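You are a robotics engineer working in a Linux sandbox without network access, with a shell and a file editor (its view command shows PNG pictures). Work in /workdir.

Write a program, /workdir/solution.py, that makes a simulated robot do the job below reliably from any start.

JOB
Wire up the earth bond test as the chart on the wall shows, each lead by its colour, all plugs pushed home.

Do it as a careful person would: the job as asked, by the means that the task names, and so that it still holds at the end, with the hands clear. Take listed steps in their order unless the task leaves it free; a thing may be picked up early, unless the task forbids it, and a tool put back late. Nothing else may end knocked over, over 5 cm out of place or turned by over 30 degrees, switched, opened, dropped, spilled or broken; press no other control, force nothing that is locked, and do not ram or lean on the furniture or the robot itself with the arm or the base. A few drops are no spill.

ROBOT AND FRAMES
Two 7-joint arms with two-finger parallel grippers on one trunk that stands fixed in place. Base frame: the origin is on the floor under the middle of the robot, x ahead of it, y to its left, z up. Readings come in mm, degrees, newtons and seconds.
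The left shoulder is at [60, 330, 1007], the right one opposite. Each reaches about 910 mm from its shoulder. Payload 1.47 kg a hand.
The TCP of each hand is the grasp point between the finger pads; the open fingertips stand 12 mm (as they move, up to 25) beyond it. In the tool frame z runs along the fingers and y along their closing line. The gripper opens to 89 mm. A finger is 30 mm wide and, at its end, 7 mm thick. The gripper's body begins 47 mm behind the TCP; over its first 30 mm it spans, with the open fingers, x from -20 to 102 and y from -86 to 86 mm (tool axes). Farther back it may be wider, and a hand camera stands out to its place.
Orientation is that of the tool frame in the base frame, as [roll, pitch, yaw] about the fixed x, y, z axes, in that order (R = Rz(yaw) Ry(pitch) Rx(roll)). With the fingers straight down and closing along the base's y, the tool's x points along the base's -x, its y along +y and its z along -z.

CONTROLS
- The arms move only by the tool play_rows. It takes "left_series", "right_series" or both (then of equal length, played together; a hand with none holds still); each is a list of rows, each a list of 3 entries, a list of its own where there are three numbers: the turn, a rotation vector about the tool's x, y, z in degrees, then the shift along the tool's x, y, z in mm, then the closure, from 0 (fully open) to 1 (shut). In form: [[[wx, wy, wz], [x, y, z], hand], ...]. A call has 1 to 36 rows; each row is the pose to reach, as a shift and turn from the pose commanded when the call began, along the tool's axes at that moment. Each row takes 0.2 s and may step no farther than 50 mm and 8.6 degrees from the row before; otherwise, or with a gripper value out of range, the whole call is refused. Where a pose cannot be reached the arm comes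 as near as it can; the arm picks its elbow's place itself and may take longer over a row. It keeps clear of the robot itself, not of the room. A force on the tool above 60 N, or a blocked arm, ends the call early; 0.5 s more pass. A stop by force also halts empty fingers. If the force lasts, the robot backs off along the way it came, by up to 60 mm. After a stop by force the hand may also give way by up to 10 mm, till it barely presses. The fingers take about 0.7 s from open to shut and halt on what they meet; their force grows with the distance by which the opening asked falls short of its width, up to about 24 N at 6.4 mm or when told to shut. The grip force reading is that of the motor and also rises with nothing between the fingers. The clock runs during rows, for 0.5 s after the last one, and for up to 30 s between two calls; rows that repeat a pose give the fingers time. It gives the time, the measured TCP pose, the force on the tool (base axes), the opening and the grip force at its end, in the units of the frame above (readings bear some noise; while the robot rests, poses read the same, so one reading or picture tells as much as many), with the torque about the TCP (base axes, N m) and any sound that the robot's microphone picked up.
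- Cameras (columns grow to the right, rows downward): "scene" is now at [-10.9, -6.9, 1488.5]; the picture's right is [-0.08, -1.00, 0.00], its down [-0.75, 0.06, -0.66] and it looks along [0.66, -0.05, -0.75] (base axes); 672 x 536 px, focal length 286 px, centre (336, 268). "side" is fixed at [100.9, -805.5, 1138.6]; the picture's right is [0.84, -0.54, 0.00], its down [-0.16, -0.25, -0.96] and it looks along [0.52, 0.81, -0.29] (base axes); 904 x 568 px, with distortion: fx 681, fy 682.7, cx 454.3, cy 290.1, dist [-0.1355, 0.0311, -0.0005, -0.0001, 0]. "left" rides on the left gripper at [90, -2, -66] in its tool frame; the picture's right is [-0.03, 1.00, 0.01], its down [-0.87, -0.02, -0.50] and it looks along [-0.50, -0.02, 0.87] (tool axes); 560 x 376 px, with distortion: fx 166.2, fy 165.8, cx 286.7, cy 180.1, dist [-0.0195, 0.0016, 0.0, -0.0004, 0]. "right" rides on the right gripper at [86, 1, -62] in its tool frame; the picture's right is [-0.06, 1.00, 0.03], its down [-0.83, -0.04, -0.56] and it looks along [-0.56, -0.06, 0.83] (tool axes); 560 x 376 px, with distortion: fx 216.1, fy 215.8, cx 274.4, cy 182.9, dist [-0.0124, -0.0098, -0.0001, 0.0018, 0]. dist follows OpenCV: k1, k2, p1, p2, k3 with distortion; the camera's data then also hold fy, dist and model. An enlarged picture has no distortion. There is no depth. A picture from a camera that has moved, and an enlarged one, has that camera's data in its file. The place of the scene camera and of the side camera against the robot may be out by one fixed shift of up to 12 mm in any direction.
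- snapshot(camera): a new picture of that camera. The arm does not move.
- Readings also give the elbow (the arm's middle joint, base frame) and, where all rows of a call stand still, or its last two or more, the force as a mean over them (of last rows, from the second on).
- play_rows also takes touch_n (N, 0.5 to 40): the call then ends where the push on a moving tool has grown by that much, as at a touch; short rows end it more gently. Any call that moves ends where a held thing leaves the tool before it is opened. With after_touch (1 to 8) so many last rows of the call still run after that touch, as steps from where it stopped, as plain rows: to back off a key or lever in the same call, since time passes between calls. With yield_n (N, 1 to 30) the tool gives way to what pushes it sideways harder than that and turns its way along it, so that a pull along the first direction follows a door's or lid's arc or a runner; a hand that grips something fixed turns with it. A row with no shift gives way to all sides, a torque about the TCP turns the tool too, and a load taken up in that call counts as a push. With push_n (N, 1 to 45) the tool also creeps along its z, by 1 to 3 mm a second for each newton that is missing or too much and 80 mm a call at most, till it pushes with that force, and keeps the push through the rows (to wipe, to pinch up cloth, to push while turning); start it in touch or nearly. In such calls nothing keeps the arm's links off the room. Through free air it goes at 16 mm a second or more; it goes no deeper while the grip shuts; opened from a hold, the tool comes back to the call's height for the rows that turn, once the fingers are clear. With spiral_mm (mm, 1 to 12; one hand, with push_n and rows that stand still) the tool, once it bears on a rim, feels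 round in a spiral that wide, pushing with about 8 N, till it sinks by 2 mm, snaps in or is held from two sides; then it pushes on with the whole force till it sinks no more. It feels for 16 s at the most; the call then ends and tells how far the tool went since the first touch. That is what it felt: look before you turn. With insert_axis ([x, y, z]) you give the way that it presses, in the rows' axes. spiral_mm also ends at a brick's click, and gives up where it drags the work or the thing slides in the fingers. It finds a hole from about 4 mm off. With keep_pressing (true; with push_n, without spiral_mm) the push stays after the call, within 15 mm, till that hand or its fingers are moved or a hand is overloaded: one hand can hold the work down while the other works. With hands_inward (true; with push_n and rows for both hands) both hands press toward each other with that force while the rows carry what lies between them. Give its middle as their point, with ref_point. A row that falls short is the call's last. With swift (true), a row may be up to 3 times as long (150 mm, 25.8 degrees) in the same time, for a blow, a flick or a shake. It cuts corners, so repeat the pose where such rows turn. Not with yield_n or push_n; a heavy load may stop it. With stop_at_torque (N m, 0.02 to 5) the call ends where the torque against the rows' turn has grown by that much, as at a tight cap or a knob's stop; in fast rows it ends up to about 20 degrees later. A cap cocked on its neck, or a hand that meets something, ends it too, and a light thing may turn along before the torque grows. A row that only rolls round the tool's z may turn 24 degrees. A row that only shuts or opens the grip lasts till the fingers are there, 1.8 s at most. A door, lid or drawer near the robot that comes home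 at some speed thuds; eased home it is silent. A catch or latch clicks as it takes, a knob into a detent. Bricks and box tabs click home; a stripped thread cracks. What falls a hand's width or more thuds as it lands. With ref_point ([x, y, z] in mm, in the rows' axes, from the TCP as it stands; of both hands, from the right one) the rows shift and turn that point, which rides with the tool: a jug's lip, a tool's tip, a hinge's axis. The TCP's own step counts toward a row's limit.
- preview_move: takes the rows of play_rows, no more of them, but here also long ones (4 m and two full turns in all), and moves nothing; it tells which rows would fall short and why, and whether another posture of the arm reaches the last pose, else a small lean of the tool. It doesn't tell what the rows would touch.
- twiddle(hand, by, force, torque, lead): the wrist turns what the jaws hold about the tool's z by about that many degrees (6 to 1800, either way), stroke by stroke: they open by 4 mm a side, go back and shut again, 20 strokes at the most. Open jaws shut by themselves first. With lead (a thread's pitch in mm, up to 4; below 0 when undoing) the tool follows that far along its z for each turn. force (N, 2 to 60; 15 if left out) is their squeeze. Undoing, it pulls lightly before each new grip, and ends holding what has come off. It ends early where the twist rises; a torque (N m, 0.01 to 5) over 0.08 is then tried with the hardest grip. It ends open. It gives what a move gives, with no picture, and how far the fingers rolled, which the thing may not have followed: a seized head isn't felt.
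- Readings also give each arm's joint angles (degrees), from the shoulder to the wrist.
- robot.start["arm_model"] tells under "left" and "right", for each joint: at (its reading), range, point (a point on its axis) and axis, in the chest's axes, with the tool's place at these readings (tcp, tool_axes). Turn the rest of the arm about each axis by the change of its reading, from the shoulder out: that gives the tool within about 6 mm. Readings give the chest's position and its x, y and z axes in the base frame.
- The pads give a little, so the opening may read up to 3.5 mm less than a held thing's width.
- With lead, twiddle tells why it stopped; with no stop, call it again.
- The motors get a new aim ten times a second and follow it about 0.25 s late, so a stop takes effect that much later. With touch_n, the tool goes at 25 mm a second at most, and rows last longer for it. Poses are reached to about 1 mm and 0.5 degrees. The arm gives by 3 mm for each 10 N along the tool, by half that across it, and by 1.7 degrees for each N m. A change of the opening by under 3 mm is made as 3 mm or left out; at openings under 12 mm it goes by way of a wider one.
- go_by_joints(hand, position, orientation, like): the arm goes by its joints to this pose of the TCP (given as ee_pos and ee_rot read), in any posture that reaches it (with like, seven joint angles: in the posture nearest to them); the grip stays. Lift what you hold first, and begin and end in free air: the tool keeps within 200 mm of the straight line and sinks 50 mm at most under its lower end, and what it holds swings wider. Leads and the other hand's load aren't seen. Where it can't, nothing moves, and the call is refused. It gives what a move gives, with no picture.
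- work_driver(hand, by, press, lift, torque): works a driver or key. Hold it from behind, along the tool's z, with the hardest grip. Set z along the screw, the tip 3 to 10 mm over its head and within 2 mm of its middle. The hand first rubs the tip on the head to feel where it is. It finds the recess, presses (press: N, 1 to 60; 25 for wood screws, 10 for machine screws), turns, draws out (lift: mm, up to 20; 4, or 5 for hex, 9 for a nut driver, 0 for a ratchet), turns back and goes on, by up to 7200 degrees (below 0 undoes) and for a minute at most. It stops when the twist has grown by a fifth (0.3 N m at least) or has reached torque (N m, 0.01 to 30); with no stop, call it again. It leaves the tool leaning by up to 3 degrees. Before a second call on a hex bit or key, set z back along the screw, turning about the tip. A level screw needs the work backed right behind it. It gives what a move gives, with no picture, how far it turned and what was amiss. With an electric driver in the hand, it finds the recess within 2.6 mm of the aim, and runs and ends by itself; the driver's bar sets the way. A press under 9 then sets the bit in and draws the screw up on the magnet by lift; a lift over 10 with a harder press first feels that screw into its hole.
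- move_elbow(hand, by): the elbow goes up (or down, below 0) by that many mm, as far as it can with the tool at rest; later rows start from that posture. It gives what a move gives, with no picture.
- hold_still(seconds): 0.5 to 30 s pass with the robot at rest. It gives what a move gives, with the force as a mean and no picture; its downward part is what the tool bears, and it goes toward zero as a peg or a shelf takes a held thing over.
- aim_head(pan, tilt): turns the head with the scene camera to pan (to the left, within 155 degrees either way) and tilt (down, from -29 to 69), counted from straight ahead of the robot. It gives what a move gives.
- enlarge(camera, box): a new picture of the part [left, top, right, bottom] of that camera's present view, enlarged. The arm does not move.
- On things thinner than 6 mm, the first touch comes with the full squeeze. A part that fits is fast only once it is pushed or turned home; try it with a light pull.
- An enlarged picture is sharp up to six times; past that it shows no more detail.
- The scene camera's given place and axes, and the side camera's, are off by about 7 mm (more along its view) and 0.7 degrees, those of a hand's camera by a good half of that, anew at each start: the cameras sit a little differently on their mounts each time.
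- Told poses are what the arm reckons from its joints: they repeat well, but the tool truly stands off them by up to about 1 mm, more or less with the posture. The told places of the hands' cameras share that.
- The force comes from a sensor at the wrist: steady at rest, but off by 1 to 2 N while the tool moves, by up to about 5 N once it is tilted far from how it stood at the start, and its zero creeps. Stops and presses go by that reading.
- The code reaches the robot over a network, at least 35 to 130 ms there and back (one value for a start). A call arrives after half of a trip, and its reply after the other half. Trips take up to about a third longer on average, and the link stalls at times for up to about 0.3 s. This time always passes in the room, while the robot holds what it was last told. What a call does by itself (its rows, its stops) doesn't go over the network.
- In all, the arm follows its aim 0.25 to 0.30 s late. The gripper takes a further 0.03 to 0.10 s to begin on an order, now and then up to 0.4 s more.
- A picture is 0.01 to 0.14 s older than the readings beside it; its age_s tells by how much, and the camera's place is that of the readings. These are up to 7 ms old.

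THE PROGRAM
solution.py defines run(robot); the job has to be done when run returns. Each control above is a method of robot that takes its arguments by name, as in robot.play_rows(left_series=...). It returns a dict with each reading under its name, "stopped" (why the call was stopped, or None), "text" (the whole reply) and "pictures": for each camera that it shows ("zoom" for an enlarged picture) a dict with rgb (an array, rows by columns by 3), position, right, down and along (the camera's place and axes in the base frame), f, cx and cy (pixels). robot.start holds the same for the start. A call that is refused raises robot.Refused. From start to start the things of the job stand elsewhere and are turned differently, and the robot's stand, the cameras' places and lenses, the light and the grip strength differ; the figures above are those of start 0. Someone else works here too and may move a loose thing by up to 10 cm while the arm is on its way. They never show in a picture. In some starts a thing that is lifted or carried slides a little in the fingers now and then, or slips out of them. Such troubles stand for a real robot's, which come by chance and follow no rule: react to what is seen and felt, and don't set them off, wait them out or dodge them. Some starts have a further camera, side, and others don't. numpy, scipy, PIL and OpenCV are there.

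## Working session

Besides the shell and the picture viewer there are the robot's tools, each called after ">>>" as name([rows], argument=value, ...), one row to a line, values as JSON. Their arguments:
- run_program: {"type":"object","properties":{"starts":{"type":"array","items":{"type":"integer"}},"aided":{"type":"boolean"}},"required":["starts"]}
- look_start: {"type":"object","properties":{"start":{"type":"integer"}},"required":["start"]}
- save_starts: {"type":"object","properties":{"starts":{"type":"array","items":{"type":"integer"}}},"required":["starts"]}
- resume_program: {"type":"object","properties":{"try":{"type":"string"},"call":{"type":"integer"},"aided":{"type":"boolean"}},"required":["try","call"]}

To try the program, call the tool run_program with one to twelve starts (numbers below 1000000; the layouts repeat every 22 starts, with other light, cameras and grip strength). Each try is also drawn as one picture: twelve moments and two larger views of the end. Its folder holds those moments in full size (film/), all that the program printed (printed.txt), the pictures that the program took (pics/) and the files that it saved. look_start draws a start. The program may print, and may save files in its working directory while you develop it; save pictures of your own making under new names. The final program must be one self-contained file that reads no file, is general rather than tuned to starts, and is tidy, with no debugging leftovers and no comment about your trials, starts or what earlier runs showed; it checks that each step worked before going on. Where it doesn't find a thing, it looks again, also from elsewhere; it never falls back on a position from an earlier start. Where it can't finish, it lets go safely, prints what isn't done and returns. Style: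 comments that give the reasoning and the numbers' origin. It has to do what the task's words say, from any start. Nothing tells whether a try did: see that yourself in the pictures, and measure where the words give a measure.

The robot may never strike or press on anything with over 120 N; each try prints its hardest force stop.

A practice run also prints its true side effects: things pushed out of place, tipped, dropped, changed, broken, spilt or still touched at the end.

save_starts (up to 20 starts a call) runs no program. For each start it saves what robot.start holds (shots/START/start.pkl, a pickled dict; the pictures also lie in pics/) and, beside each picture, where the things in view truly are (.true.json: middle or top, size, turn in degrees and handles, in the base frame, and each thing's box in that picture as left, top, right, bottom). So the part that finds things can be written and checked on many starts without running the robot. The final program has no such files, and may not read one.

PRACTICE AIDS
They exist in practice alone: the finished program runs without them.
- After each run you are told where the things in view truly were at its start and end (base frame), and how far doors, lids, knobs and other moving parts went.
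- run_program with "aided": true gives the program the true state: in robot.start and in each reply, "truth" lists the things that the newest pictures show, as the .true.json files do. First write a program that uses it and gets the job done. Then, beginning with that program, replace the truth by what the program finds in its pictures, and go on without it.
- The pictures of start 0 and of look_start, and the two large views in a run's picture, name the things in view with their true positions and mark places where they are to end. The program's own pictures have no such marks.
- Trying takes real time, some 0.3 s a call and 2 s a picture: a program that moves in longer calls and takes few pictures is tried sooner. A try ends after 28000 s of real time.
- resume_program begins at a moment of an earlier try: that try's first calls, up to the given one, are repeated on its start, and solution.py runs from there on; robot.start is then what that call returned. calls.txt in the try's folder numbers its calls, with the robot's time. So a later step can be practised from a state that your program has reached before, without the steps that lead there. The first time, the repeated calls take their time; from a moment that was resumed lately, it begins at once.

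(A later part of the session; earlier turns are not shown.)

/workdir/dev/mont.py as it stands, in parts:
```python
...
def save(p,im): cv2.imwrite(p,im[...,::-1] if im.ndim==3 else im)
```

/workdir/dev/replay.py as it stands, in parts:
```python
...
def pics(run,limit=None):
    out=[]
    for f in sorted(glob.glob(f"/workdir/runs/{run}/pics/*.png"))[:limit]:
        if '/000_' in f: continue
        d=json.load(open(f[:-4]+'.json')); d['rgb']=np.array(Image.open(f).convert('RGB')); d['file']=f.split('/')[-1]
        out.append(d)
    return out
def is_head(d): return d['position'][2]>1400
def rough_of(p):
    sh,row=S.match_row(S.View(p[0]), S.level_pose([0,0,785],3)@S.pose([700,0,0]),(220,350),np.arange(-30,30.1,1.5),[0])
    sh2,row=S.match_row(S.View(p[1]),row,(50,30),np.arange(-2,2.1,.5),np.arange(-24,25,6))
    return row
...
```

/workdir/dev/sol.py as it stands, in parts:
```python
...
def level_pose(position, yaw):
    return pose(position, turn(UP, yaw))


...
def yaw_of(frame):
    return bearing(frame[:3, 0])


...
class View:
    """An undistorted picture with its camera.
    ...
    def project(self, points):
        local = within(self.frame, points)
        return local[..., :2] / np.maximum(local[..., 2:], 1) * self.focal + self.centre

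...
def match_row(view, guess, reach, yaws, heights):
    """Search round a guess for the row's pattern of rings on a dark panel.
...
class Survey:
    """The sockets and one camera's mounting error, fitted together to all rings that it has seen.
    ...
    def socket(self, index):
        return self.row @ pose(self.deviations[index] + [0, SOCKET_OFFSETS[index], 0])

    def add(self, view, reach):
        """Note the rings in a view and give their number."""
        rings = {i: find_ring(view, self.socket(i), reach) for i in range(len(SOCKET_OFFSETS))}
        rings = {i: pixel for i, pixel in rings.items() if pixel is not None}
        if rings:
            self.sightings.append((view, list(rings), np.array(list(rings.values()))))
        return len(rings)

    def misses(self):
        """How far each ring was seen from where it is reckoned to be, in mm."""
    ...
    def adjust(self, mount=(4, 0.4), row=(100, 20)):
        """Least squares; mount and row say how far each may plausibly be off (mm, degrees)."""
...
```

View /workdir/view/h2219.png

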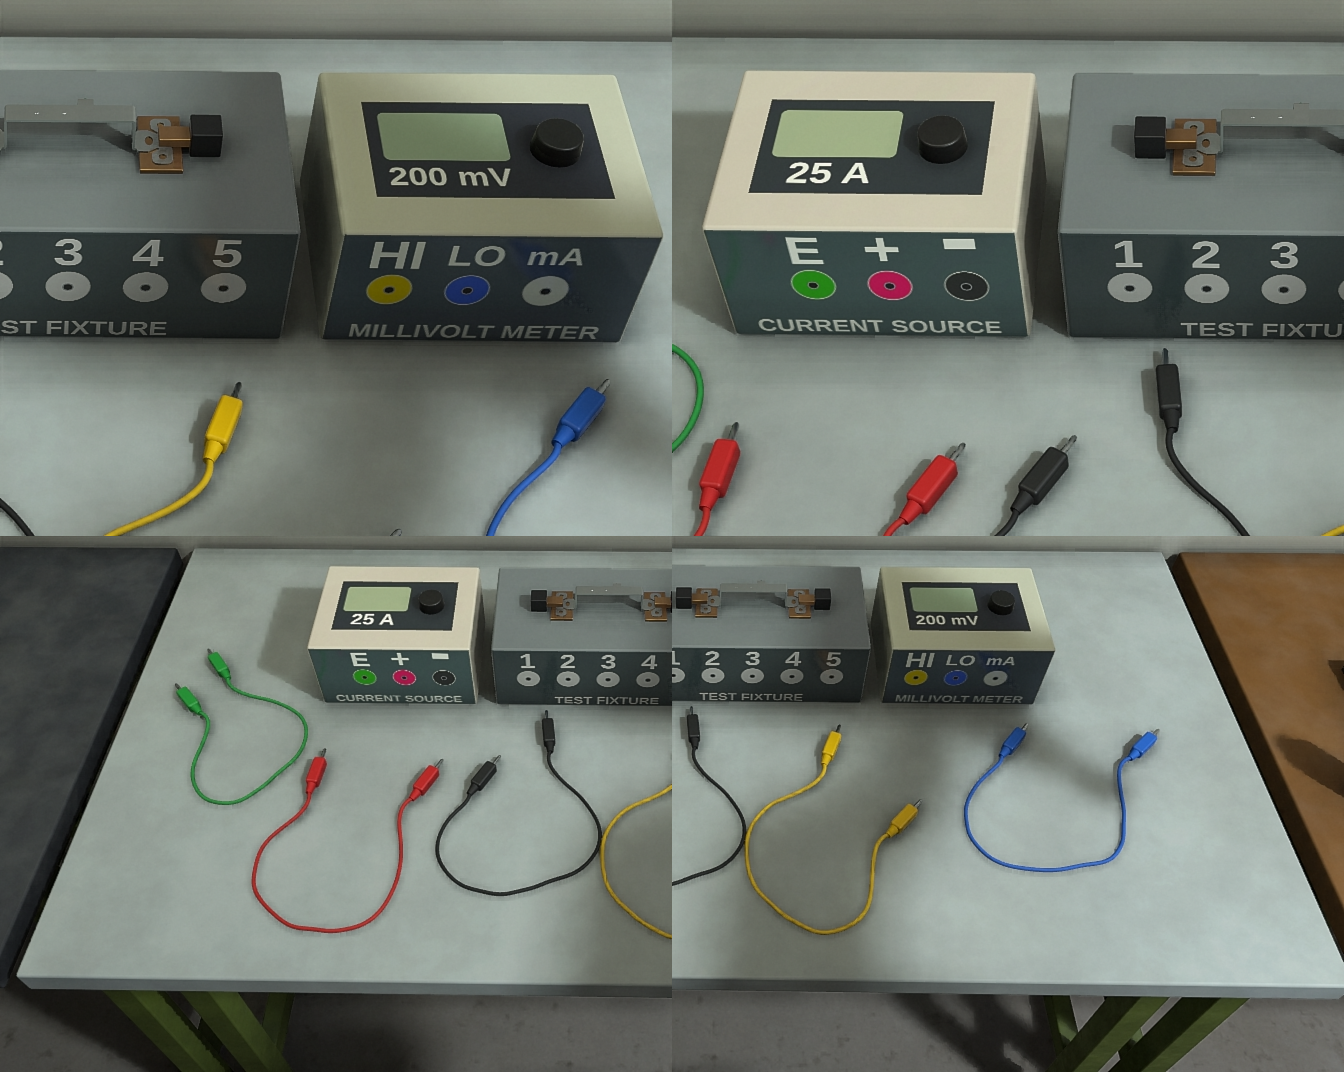

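```bash
cd /workdir/dev; cat > t_head2.py <<'EOF'
import sys,json,numpy as np,pickle
from PIL import Image
import sol as S
res=pickle.load(open('head.pkl','rb'))
def load(run,f):
    p=f'/workdir/runs/{run}/pics/{f}'; d=json.load(open(p[:-4]+'.json')); d['rgb']=np.array(Image.open(p).convert('RGB')); return d
for run,r in res.items():
    if r is None: print(run,'none'); continue
    s=S.Survey(r['rough']); ns=[]
    for f in r['files'][1:3]:
        ns.append(s.add(S.View(load(run,f)),8))
    s.row=r['row']
    if s.sightings:
        s.adjust(mount=(6,.6),row=(.01,.001)); m=np.linalg.norm(s.misses(),axis=1)
    else: m=np.array([-1])
    print(run,ns,'rough-row',(r['rough'][:3,3]-r['row'][:3,3]).round(0),'corr',s.correction.round(1),'med %.2f max %.2f'%(np.median(m),m.max()))
EOF
python3 t_head2.py
```

```text
024_start1012 none
024_start1013 none
024_start1014 none
024_start1015 [7, 6] rough-row [-24. -10.  -7.] corr [-2.1 -4.8  8.4  0.9 -0.2 -0.1] med 0.01 max 0.02
024_start1016 none
024_start1017 [7, 5] rough-row [ -6.  -0. -20.] corr [-5.9 -3.9 -8.9  0.7  0.1  0.1] med 0.02 max 0.04
024_start1018 none
024_start1019 none
024_start1020 none
024_start1021 none
024_start1022 none
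025_start1023 none
025_start1024 none
025_start1025 [7, 6] rough-row [ 2. -7. -9.] corr [-1.2 -0.3 -3.7  0.1 -0.1 -0.5] med 0.01 max 0.03
025_start1026 none
025_start1027 none
025_start1028 none
025_start1029 none
025_start1030 [6, 5] rough-row [  6.  -8. -13.] corr [-4.2 -1.   2.6  0.1 -0.3  0.2] med 0.01 max 0.06
025_start1031 none
025_start1032 none
025_start1033 none
030_start2200 none
030_start2201 none
030_start2202 none
030_start2203 [6, 5] rough-row [ 4. -5. -0.] corr [-1.2  2.1 -7.8 -0.3 -0.1 -0.6] med 0.01 max 0.02
030_start2204 none
030_start2205 [6, 6] rough-row [ 3. -7. 17.] corr [-4.5  2.2 14.2 -0.4 -0.2  0. ] med 0.01 max 0.03
030_start2206 none
030_start2207 none
030_start2208 none
030_start2209 none
030_start2210 none
031_start2211 none
031_start2212 none
031_start2213 [6, 5] rough-row [ -1. -12.   3.] corr [-2.2  1.7 -6.  -0.2 -0.4 -0.4] med 0.00 max 0.01
031_start2214 none
031_start2215 none
031_start2216 none
031_start2217 none
031_start2218 [6, 6] rough-row [ 9.  7. -0.] corr [ 4.2  1.8 -2.3 -0.3  0.3 -0.3] med 0.01 max 0.02
031_start2219 [0, 0] rough-row [ 2. -7. 10.] corr [0. 0. 0. 0. 0. 0.] med -1.00 max -1.00
031_start2220 none
031_start2221 none
```

```bash
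cd /workdir/dev; cat > t_head3.py <<'EOF'
import sys,json,numpy as np,pickle,cv2
from PIL import Image
import sol as S
res=pickle.load(open('head.pkl','rb'))
def load(run,f):
    p=f'/workdir/runs/{run}/pics/{f}'; d=json.load(open(p[:-4]+'.json')); d['rgb']=np.array(Image.open(p).convert('RGB')); return d
run='031_start2219'; r=res[run]; print(r['files'])
ims=[]
for f in ['006_zoom.png','009_zoom.png']+r['files'][1:3]:
    d=load(run,f); v=S.View(d); s=S.Survey(r['rough'])
    print({k:np.round(x,3).tolist() for k,x in d.items() if k in('position','along','f','cx','cy')})
    im=d['rgb'].copy()
    for i in range(11):
        for row,c in ((r['rough'],(255,0,0)),(r['row'],(0,255,0))):
            p=v.project(S.Survey(row).socket(i)[:3,3]); cv2.drawMarker(im,tuple(int(x) for x in p),c,markerSize=9)
    print(f,[S.Survey(r['rough']).add(v,reach) for reach in (8,12,16)],[S.Survey(r['row']).add(v,reach) for reach in (8,12,16)])
    ims.append(im)
Image.fromarray(np.vstack([np.hstack(ims[:2]),np.hstack(ims[2:])])).save('../view/h2219b.png')
EOF
python3 t_head3.py; sed -n 58,70p ../runs/031_start2219/calls.txt
```

```text
['063_scene.png', '064_zoom.png', '065_zoom.png', '066_zoom.png', '067_zoom.png']
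{'position': [-9.7, 4.8, 1490.0], 'along': [0.67, 0.035, -0.742], 'f': 1072.1, 'cx': 196.6, 'cy': 246.6}
006_zoom.png [10, 10, 10] [10, 10, 10]
{'position': [-9.7, 4.8, 1490.0], 'along': [0.67, 0.035, -0.742], 'f': 816.3, 'cx': 187.7, 'cy': 516.9}
009_zoom.png [3, 2, 2] [2, 2, 2]
{'position': [-12.3, -5.2, 1486.6], 'along': [0.641, -0.038, -0.767], 'f': 1800.2, 'cx': -6.0, 'cy': 331.0}
064_zoom.png [0, 6, 6] [6, 6, 6]
{'position': [-12.3, -5.2, 1486.6], 'along': [0.641, -0.038, -0.767], 'f': 1786.9, 'cx': 538.5, 'cy': 333.5}
065_zoom.png [0, 5, 5] [5, 5, 5]
58 70.1 s enlarge
59 79.8 s go_by_joints
60 81.3 s play_rows
61 81.5 s enlarge
62 82.9 s go_by_joints
63 83.9 s play_rows
64 84.0 s enlarge
65 88.2 s go_by_joints
66 88.3 s enlarge
67 88.3 s enlarge
68 97.0 s go_by_joints
69 98.5 s play_rows
70 98.6 s enlarge
```

View /workdir/view/h2219b.png

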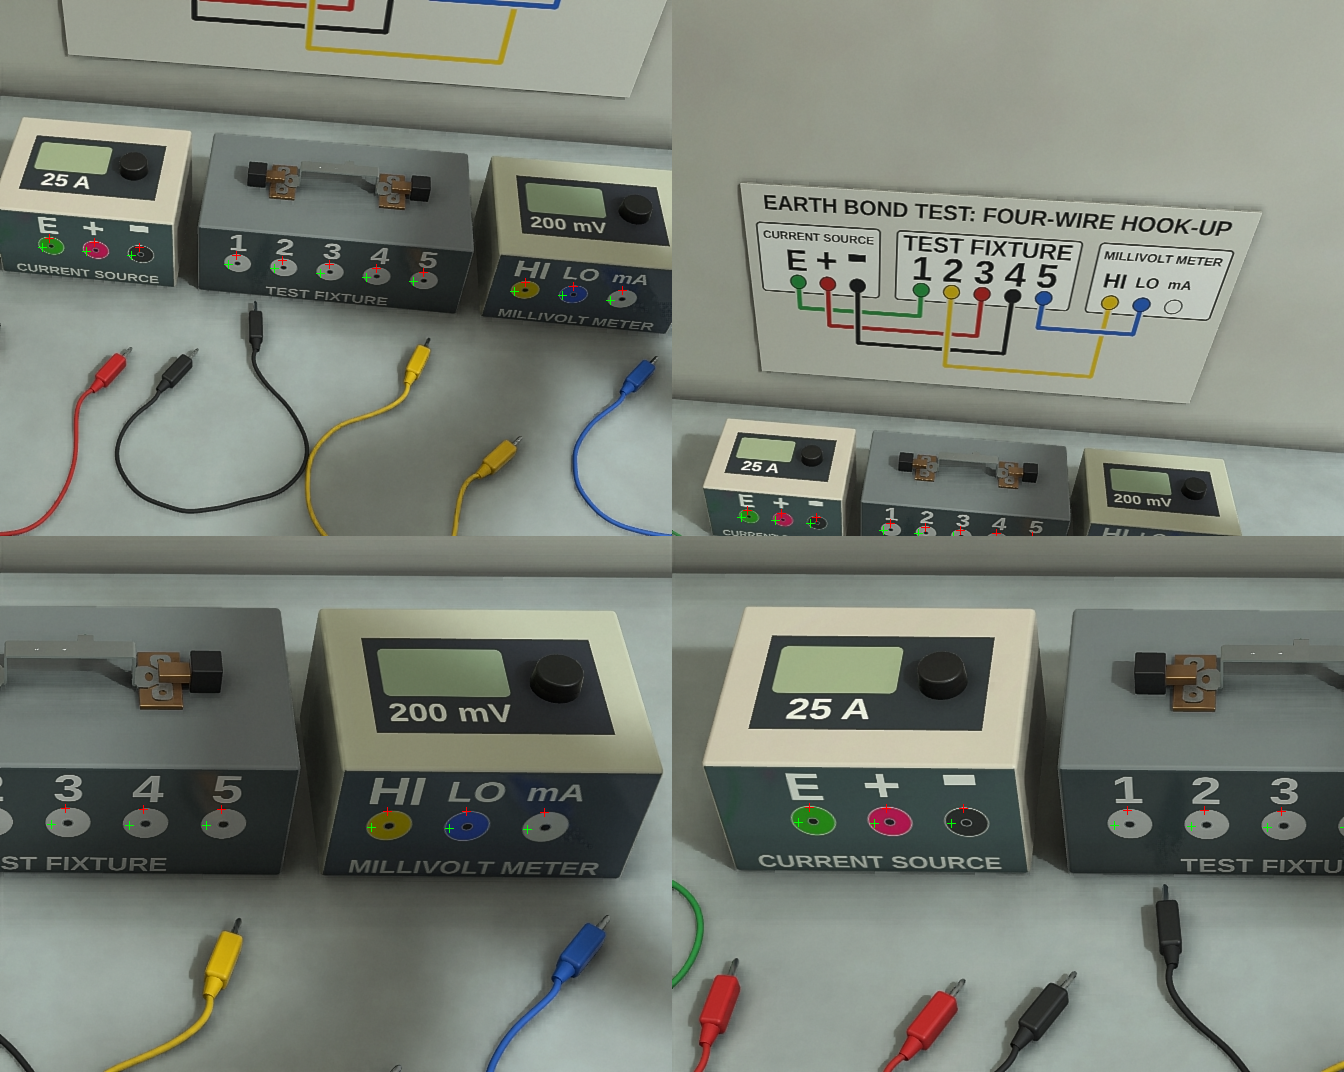

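```bash
cd /workdir/dev; cat > t_head.py <<'EOF'
import os
os.environ['OMP_NUM_THREADS']='1'; os.environ['OPENBLAS_NUM_THREADS']='1'
import sys,glob,numpy as np,pickle,cv2
cv2.setNumThreads(1)
import sol as S, replay as R
from multiprocessing import Pool
def one(run):
    P=R.pics(run,40); rough=R.rough_of(P)
    i=0
    while R.is_head(P[i]): i+=1
    j=i
    while j<len(P) and not R.is_head(P[j]): j+=1
    g=P[i:j]; num=[int(d['file'][:3]) for d in g]
    high=[k for k,d in enumerate(g) if d['position'][2]>g[0]['position'][2]-15]
    if len(high)!=2: return run,dict(odd=high)
    out=dict(rough=rough,files=[d['file'] for d in P[j:j+5]],firsts=[])
    rows=[]
    for part in (g[:high[1]],g[high[1]:]):
        v=S.View(part[0]); share,closer=S.match_row(v,rough,(45,35),np.arange(-3,3.1,.5),np.arange(-30,31,3))
        s=S.Survey(closer); s.add(v,6); s.adjust()
        for d in part[1:]:
            if s.add(S.View(d,s.correction),10): s.adjust()
        rows.append(s.row); out['firsts'].append((part[0]['file'],closer,s.row,s.correction,s.deviations))
    out['row']=S.level_pose(np.mean(rows,axis=0)[:3,3],np.mean([S.yaw_of(r) for r in rows]))
    return run,out
if __name__=='__main__':
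    runs=[os.path.basename(d) for r in sys.argv[1:] for d in sorted(glob.glob(f'/workdir/runs/{r}_start*'))]
    with Pool(2) as p: res=dict(p.map(one,runs))
    pickle.dump(res,open('head.pkl','wb'))
EOF
time python3 t_head.py 024 025 030 031
cat > t_head2.py <<'EOF'
import sys,json,numpy as np,pickle
from PIL import Image
import sol as S
res=pickle.load(open('head.pkl','rb'))
def load(run,f):
    p=f'/workdir/runs/{run}/pics/{f}'; d=json.load(open(p[:-4]+'.json')); d['rgb']=np.array(Image.open(p).convert('RGB')); return d
for run,r in res.items():
    if 'odd' in r: print(run,r); continue
    vs=[S.View(load(run,f)) for f in r['files'][1:3]]
    old=[S.Survey(r['rough']).add(v,8) for v in vs]
    s=S.Survey(r['rough']); ns=[s.add(v,16) for v in vs]
    s.row=r['row']; s.adjust(mount=(6,.6),row=(.01,.001)); m=np.linalg.norm(s.misses(),axis=1)
    hands=[]
    for f,closer,row,corr,dev in r['firsts']:
        v=S.View(load(run,f)); a=S.Survey(closer).add(v,6); t=S.Survey(closer); b=t.add(v,16)
        t.row,t.correction,t.deviations=row,corr,dev
        hands.append('%d>%d(%.1f)'%(a,b,np.linalg.norm(t.misses(),axis=1).max()))
    print(run[-4:],old,ns,'miss %.2f dev %.2f'%(m.max(),np.linalg.norm(s.deviations,axis=1).max()),*hands)
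EOF
python3 t_head2.py
```

```text
1012 [6, 6] [6, 6] miss 0.02 dev 0.09 8>8(0.5) 8>8(0.2)
1013 [7, 6] [7, 6] miss 0.03 dev 0.08 7>8(0.5) 7>7(0.5)
1014 [6, 5] [6, 5] miss 0.01 dev 0.05 8>8(0.2) 8>8(0.3)
1015 [7, 6] [7, 6] miss 0.02 dev 0.07 9>9(0.7) 7>7(0.1)
1016 [6, 6] [6, 6] miss 0.01 dev 0.06 8>8(0.4) 8>8(0.2)
1017 [7, 5] [7, 5] miss 0.04 dev 0.17 8>8(0.3) 6>8(0.3)
1018 [6, 5] [6, 5] miss 0.03 dev 0.05 7>7(0.1) 8>8(0.3)
1019 [7, 6] [7, 6] miss 0.03 dev 0.13 9>9(0.3) 9>9(0.3)
1020 [7, 6] [7, 6] miss 0.04 dev 0.16 8>8(0.2) 8>8(0.4)
1021 [7, 6] [7, 6] miss 0.03 dev 0.09 8>8(0.2) 9>9(0.2)
1022 [6, 6] [6, 6] miss 0.02 dev 0.08 7>8(0.4) 9>9(0.2)
1023 [7, 6] [7, 6] miss 0.04 dev 0.10 8>8(0.3) 8>8(0.2)
1024 [7, 6] [7, 6] miss 0.02 dev 0.13 8>10(0.6) 8>8(0.2)
1025 [7, 6] [7, 6] miss 0.03 dev 0.07 8>8(0.1) 8>8(0.2)
1026 [7, 5] [7, 5] miss 0.03 dev 0.13 8>9(0.5) 8>8(0.2)
1027 [6, 5] [6, 5] miss 0.05 dev 0.20 8>8(0.2) 8>8(0.3)
1028 [6, 5] [6, 5] miss 0.03 dev 0.14 8>8(0.3) 7>7(0.3)
1029 [6, 5] [6, 5] miss 0.02 dev 0.08 7>7(0.2) 6>8(0.4)
1030 [6, 5] [6, 5] miss 0.06 dev 0.06 7>8(0.1) 8>8(0.3)
025_start1031 {'odd': [0]}
1032 [6, 5] [6, 5] miss 0.03 dev 0.12 8>8(0.2) 9>8(0.6)
1033 [7, 6] [7, 6] miss 0.03 dev 0.08 8>8(0.2) 7>8(0.9)
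2200 [7, 6] [7, 6] miss 0.02 dev 0.09 9>9(0.2) 8>8(0.2)
2201 [7, 6] [7, 6] miss 0.05 dev 0.21 8>8(0.2) 8>8(0.2)
2202 [7, 6] [7, 6] miss 0.02 dev 0.08 7>8(0.2) 8>9(0.8)
2203 [6, 5] [6, 5] miss 0.02 dev 0.08 8>8(0.2) 9>9(0.3)
2204 [6, 5] [6, 5] miss 0.03 dev 0.09 8>8(0.3) 9>8(0.2)
2205 [6, 6] [6, 5] miss 0.03 dev 0.13 9>9(0.3) 8>8(0.2)
2206 [6, 5] [6, 5] miss 0.02 dev 0.05 8>8(0.2) 9>9(0.3)
2207 [7, 6] [7, 6] miss 0.04 dev 0.11 7>8(0.6) 9>9(0.1)
2208 [6, 5] [6, 5] miss 0.04 dev 0.15 8>9(0.1) 9>9(0.3)
2209 [6, 6] [6, 5] miss 0.03 dev 0.13 9>9(0.4) 9>9(0.3)
2210 [6, 5] [6, 5] miss 0.02 dev 0.10 7>8(0.1) 8>8(0.2)
2211 [6, 6] [6, 6] miss 0.01 dev 0.06 9>9(0.3) 9>9(0.2)
2212 [6, 5] [6, 5] miss 0.04 dev 0.17 8>8(0.4) 9>9(0.5)
2213 [6, 5] [6, 5] miss 0.01 dev 0.06 8>8(0.2) 8>8(0.3)
2214 [6, 5] [6, 5] miss 0.01 dev 0.06 9>9(0.2) 8>8(0.1)
2215 [6, 5] [6, 5] miss 0.02 dev 0.09 8>8(0.2) 8>8(0.4)
2216 [7, 6] [7, 6] miss 0.04 dev 0.10 8>8(0.2) 8>8(0.2)
2217 [6, 6] [6, 6] miss 0.02 dev 0.07 9>9(0.3) 9>9(0.2)
2218 [6, 6] [6, 6] miss 0.02 dev 0.09 8>8(0.6) 7>9(0.5)
2219 [0, 0] [6, 5] miss 0.02 dev 0.06 7>9(0.7) 8>8(0.4)
2220 [7, 6] [7, 6] miss 0.03 dev 0.12 6>8(0.7) 8>8(0.2)
2221 [7, 5] [7, 5] miss 0.05 dev 0.06 10>10(0.4) 8>8(0.2)
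real	2m56.524s
user	5m22.513s
sys	0m1.240s
```

```bash
cd /workdir; cat src/55_stereo.py src/80_skills.py
```

```text
def edge_strength(bench, colour, frame, band):
    """How sharply a plug's outline shows in a map, from 0 to 1, over that many mm to either side.

    Any change of brightness counts as well as the fall of the plug's colour, as a black plug's shadow
    can be as dark as the plug. Where another lead covers the outline, it counts as a weak edge.
    """
    total, length = 0, 0
    for part in PLUG_PARTS[:2]:
        corners = cv2.convexHull(bench.cells(apply(frame, part)).astype(np.float32))[:, 0]
        sides = np.roll(corners, -1, axis=0) - corners
        points = corners[:, None] + sides[:, None] * np.linspace(0.04, 0.96, 12)[:, None]
        outward = unit(sides[:, None, ::-1] * [1, -1]) * band / bench.step
        inner, outer = points - outward, points + outward
        change = norm(log_colour(bench.at(bench.rgb, inner)) - log_colour(bench.at(bench.rgb, outer)), axis=2)
        fall = bench.at(bench.masks[colour], inner) - bench.at(bench.masks[colour], outer)
        covered = np.maximum(bench.at(bench.others[colour], inner), bench.at(bench.others[colour], outer))
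        covered *= 1 - np.maximum(bench.at(bench.masks["black"], inner), bench.at(bench.masks["black"], outer))
        sharpness = (1 - covered) * (np.tanh(change / 0.7) + fall) / 2 + 0.3 * covered
        total += sharpness.mean(axis=1) @ norm(sides, axis=1)
        length += norm(sides, axis=1).sum()
    return total / length


def refine(maps, colour, frame, lying):
    """Fit a plug's outline to several maps at once; a lying plug keeps its height and stays level.

    Gives the frame and the mean strength of its edges.
    """
    def moved(values):
        x, y, yaw, z, pitch = np.r_[values, 0, 0][:5]       # 3 degrees move the ends by about 1 mm
        return frame @ pose([x - BODY / 2, y, z], turn_matrix([0, 3 * pitch, 3 * yaw])) @ pose([BODY / 2, 0, 0])

    def weakness(values, band):
        return -np.mean([edge_strength(bench, colour, moved(values), band) for bench in maps])

    def polished(values, *bands):
        for band in bands:
            simplex = np.vstack([values, values + band * np.eye(len(values))])
            values = minimize(weakness, values, (band,), "Nelder-Mead",
                              options={"initial_simplex": simplex, "xatol": 0.05, "fatol": 1e-3}).x
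        return values

    steps = (-3, 0, 3)
    starts = grid(steps, range(-6, 7, 3), steps) if lying else grid(steps, [0], [-4, 0, 4], [0], [-7, 0, 7])
    # The coarse search can end on a shadow's edge, so the given frame gets its own chance.
    coarse = min(starts, key=lambda values: weakness(values, 2))
    best = min(polished(coarse, 1.6, 0.8), polished(0 * coarse, 0.8), key=lambda values: weakness(values, 0.8))
    return moved(best), -weakness(best, 0.8)


def raised(points, eye, height):
    """Where points truly are if they are that much higher than was assumed in seeing them from eye."""
    rays = eye - points
    return points + rays * height / rays[..., 2:]


def confirm(plug, far, near):
    """The plug from the head's map as the hand's map shows it too, or None if it isn't there."""
    flat, strength = refine([near], plug.colour, plug.frame, lying=True)
    seen = replace(plug, frame=flat)
    # Only if it lies on the bench do the two maps agree on where it is.
    agreed = strength > 0.3 and norm(seen.middle - plug.middle) < 4 and abs(yaw_of(inv(flat) @ plug.frame)) < 5
    lifts = (raised(plug.middle, far.eye, height) - plug.middle for height in range(0, 60, 2))
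    guess = flat if agreed else max((shifted(plug.frame, lift) for lift in lifts),
                                    key=lambda frame: edge_strength(near, plug.colour, frame, 3))
    frame, _ = refine([far, near], plug.colour, guess, lying=False)
    # The pitch is good to about 4 degrees. A cable that lifts the tail can tip a plug on to its pin.
    pitch = pitch_of(frame)
    if agreed and not -25 < pitch < -5:
        return seen
    if not agreed and edge_strength(near, plug.colour, frame, 1.6) < 0.4:
        return None
    seen = replace(plug, frame=frame, lying=False)
    pitch *= abs(pitch) > 5
    resting = np.r_[seen.middle[:2], near.frame[2, 3] + BODY / 2 * abs(np.sin(np.radians(pitch)))]
    if agreed or (seen.middle[2] < resting[2] + 3 and -25 < pitch < 12):
        rotation = turn(UP, yaw_of(frame)) @ turn([0, 1, 0], -pitch)
        return replace(plug, frame=pose(resting, rotation) @ pose([BODY / 2, 0, 0]))
    return seen


def follow_height(plug, far, near):
    """The plug's course at the heights where both maps show the cable, and whether they do there."""
    heights = np.arange(-2, 50, 2.0)
    choices = np.stack([raised(plug.course, far.eye, height) for height in heights], axis=1)
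    shows = near.read(cv2.GaussianBlur(near.masks[plug.colour], (0, 0), 1 / near.step), choices)
    # The best smooth path through the choices, by dynamic programming; in doubt the cable is low.
    steepness = 0.03 * np.subtract.outer(heights, heights) ** 2
    total, links = -0.1 * np.abs(choices[3, :, 2] - plug.middle[2]), []
    for scores in shows:
        links.append((total - steepness).argmax(axis=1))
        total = (total - steepness).max(axis=1) + scores - 0.004 * np.abs(heights)
    path = [total.argmax()]
    for link in links[:0:-1]:
        path.append(link[path[-1]])
    chosen = np.arange(len(path)), path[::-1]
    return choices[chosen], shows[chosen] > 0.4


def carve(plug, course, maps):
    """Points of all that lies or hangs round a plug: where every map shows the same colour.

    The plug itself and the given course of its cable are left out.
    """
    middle = course[:25].mean(axis=0)
    span = np.arange(-110, 110, 2.0)
    points = (grid(span, span, np.arange(-4, 56, 3)) + [*middle[:2], maps[0].frame[2, 3]]).reshape(len(span), -1, 3)
    own = [apply(plug.frame, grid([-BODY - BOOT, 2], [-8, 8], [-6, 7]))]
    own += [(ends[:, None] + grid([-4, 4], [-4, 4], [0])).reshape(-1, 3)
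            for ends in np.stack([course[8:-1], course[9:]], axis=1)]
    taken = np.zeros(points.shape[:2], bool)
    cells = [bench.cells(points) for bench in maps]
    known = [bench.at(bench.known, where) > 0.9 for bench, where in zip(maps, cells)]
    for colour in COLOURS:
        agreed = np.any(known, axis=0)
        for bench, where, seen in zip(maps, cells, known):
            mask = bench.masks[colour] * ~bench.outline(own) if colour == plug.colour else bench.masks[colour]
            if colour == "black":
                mask = mask * (cv2.dilate(bench.others[colour], disc(14 / bench.step)) < 0.5)      # their shadows
            agreed &= ~seen | (bench.at(cv2.dilate(mask, disc(2 / bench.step)), where) > 0.5)
        taken |= agreed
    return points[taken]


def sticks_in(bench, colour, socket):
    """How surely a plug of that colour sticks in a socket, home or not: above 1 yes, under 0.5 no.

    Its outline has to show, and its boot's colour against the bench, where black can be told too.
    """
    boot = apply(socket, grid(range(-48, -36, 2), range(-4, 5), [0])).reshape(6, -1, 3)
    coloured = bench.read(bench.masks[colour], boot).max(axis=1).mean()
    outlined = max(edge_strength(bench, colour, socket @ pose(shift), 1.2)
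                   for shift in grid(range(-10, 2), [-0.7, 0, 0.7], [0]))
    return min(coloured / 0.8, outlined / 0.3)


def seat_depth(bench, colour, socket):
    """How deep a plug sits in a socket: 0 is home, -PIN if none shows. Needs a view from above."""
    def best(depths, band):
        return max((edge_strength(bench, colour, socket @ pose(shift), band), shift[0])
                   for shift in grid(depths, np.arange(-1, 1.1, 0.5), [0]))

    strength, depth = best(np.arange(-12, 2.1, 0.5), 1)
    if strength < 0.27:         # a plug's outline gives about 0.6, stray edges 0.2
        return -PIN
    return best(depth + np.arange(-2, 2.1, 0.25), 0.5)[1]


# ---------------------------------------------------------------- handling a plug

FIRMEST_PUSH = 42               # N: what the stiffest push fits take


def lower(arm, goal):
    """Go down until the fingertips touch, at most 3 mm past the goal. Gives how far short of it they are."""
    if arm.move(shifted(goal, 7 * UP), touch=SNAG):
        arm.move(shifted(goal, -3 * UP), speed=8, touch=LIGHT_TOUCH)
    return max(arm.tool[2, 3] - goal[2, 3], 0)


def holding(arm, hold):
    if hold.on_body:        # across its flats or, if a twist in the cable has rolled it, across its corners
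        return abs(arm.gap - PLUG_WIDTH) < 2 or abs(arm.gap - np.sqrt(2) * PLUG_WIDTH) < 0.8
    return 0.5 < arm.gap < 2 * CABLE_WIDTH


def hover(plan):
    """Bring the opened fingers above the hold."""
    arm, (high, above, _) = plan.arm, plan.approach
    arm.travel(high, plan.posture)
    arm.move(above, gap=plan.hold.gap, rest=1)
    if norm(arm.tool[:3, 3] - above[:3, 3]) > 3:
        raise Trouble("the hand didn't get above the plug")


def pick(plan):
    """Take hold as planned. Gives how much higher than planned the fingers are on the plug."""
    arm = plan.arm
    hover(plan)
    height = lower(arm, plan.approach[-1])
    if height > CABLE_WIDTH + 2:
        raise Trouble("something is under the fingers")
    arm.move(shifted(plan.approach[-1], (height + 0.7) * UP))       # so that the fingers don't scrape as they shut
    arm.move(gap=0, rest=1)
    if not holding(arm, plan.hold):
        raise Trouble(f"the fingers shut to {arm.gap} mm")
    # Up to 2 mm may as well be the survey's error. The pin then sags by about as much as the hand rose.
    return 2 * 0.7 + (height if height > 2 else height / 2) - (arm.gap - PLUG_WIDTH) / 2


def carry(plan):
    for goal in plan.carry:
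        if norm(goal - plan.arm.aim) > 0.01:
            free = plan.arm.move(goal, touch=SNAG)
            if not holding(plan.arm, plan.hold):
                raise Trouble("the lead slipped out of the fingers")
            if not free:
                raise Trouble("the lead is caught")


class Insertion:
    """Puts a held plug into a socket. Depths are the plug's shoulder's: 0 is home, -PIN the first touch.

    held is the tool's pose in the plug's frame, as far as it is known.
    """

    # Where to feel for the hole (mm, to the left and up); its mouth catches the pin from about 1.3 mm off.
    # The fingers centre the plug from side to side, but it can sit askew between them, so the search is
    # mostly up and down.
    PROBES = np.vstack([grid([0], [0, 2, -2, 4, -4]), grid([2, -2], [1, -1]), grid([0], [6, -6, 8, -8, 10, -10])])

    def __init__(self, arm, socket, held):
        self.arm, self.socket, self.held = arm, socket, held
        self.unloaded = arm.force, arm.torque
        self.snapped = False

    def at(self, depth):
        return self.socket @ pose([depth, 0, 0]) @ self.held

    def depth(self):
        return within(self.socket, (self.arm.tool @ inv(self.held))[:3, 3])[0]

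    def load(self):
        """The force on the plug (N) and the torque about the socket's mouth (N m), in the socket's axes."""
        force = self.arm.force - self.unloaded[0]
        lever = (self.arm.tool[:3, 3] - self.socket[:3, 3]) / 1000
        torque = self.arm.torque - self.unloaded[1] + np.cross(lever, force)
        return force @ self.socket[:3, :3], torque @ self.socket[:3, :3]

    def creep(self, goal, touch=None):
        done = self.arm.move(goal, speed=8, touch=touch)
        self.snapped |= "snap" in self.arm.heard
        return done

    def correct(self, shift, spin):
        """Shift the hand across the socket (mm) and turn it about the pin's end (degrees about y and z)."""
        self.held = pose([PIN - 2, *shift], turn_matrix([0, *spin])) @ pose([2 - PIN, 0, 0]) @ self.held

    def caught(self):
        """Whether the pin is in the hole: only then does it resist a step aside (about 1.5 N a mm)."""
        start = self.arm.tool
        self.creep(shifted(start, self.socket[:3, :3] @ [-1.2, 4, 0]))
        resisted = self.load()[0][1] < -2
        if resisted:
            self.creep(start)
        return resisted

    def find_hole(self):
        arm, straight = self.arm, self.held
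        if not arm.move(self.at(-STAND_OFF), touch=SNAG):
            raise Trouble("something is in front of the socket")
        for left, up in self.PROBES:
            # The first millimetre may be a shift; more means that the plug has pivoted in the fingers.
            self.held = straight
            pivoted = up - np.clip(up / 2, -1, 1)
            self.correct([left, up], [-np.degrees(pivoted / (PIN + PLUGGING_HOLDS[0])), 0])
            arm.settle(self.at(-PIN - 6))
            if arm.gap < PLUG_WIDTH - 2:
                raise Trouble("the plug slipped out of the fingers")
            self.unloaded = arm.force, arm.torque
            # The pin slides in with about 6 N for all but its last 5 mm; on the rim it stops at once.
            self.creep(self.at(2), touch=9)
            if self.snapped or self.caught():
                return
            arm.move(self.at(-STAND_OFF), speed=30, rest=1)
        raise Trouble("the pin didn't find the hole")

    def at_panel(self):
        points = within(self.socket, apply(self.arm.tool, hand_points(PLUG_WIDTH)))
        return points[points[:, 2] < INSTRUMENTS[1][2] + 5, 0].max() > -1.5

    def press_home(self):
        """Push on in steps of about 6 N until the plug snaps in. Ends with the arm relaxed.

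        The pin jams if it is 2 degrees out of line, so the hand gives way to side forces and torques.
        """
        depth = self.depth()
        for _ in range(30):
            force, torque = self.load()
            if self.snapped or -force[0] > FIRMEST_PUSH or self.at_panel():
                break
            self.correct(0.4 * force[1:], 4 * np.clip(torque[1:], -0.6, 0.6))
            depth += 2.5 * (norm(torque[1:]) < 0.2)
            if not self.creep(self.at(depth)):
                break
        if self.snapped:
            self.creep(self.at(max(depth, 1) + 4.5))        # the stop lies 1.5 mm past the snap
        # With the push still on the arm's spring, the hand would jump at the panel as it lets go.
        self.arm.move(shifted(self.arm.tool, -0.5 * self.socket[:3, 0]), speed=20, rest=1)
        return self.snapped


def regrip(arm, tool):
    """Shut the fingers at another place on a plug that sticks in its socket."""
    arm.move(gap=20, rest=1)
    if not arm.move(tool, touch=SNAG):
        raise Trouble("something is in the fingers' way")
    arm.move(gap=0, rest=1)
    if arm.gap < CABLE_WIDTH:
        raise Trouble("no plug was felt in the socket")


def push_from_behind(plan, socket, must_snap=True):
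    """Finish a plug that sticks in its socket. If it must snap in and doesn't, draw it out again.

    Shut on its tapered boot, the fingers can't slide along it.
    """
    arm, held = plan.arm, inv(plan.hold.frame) @ plan.approach[-1]
    arm.move(gap=20, rest=1)
    insertion = Insertion(arm, socket, BOOT_HOLD @ held)
    regrip(arm, insertion.at(0))
    if not insertion.press_home() and must_snap:
        regrip(arm, socket @ pose([-PLUGGING_HOLDS[0], 0, 0]) @ held)
        arm.move(shifted(arm.aim, -40 * socket[:3, 0]), speed=10, touch=35)
        raise Trouble("the plug didn't go home")


def plug_in(plan, socket, raised_by):
    held = pose([-plan.hold.back, 0, raised_by]) @ inv(plan.hold.frame) @ plan.approach[-1]
    insertion = Insertion(plan.arm, socket, held)
    insertion.find_hole()
    if not insertion.press_home():
        push_from_behind(plan, socket)
```

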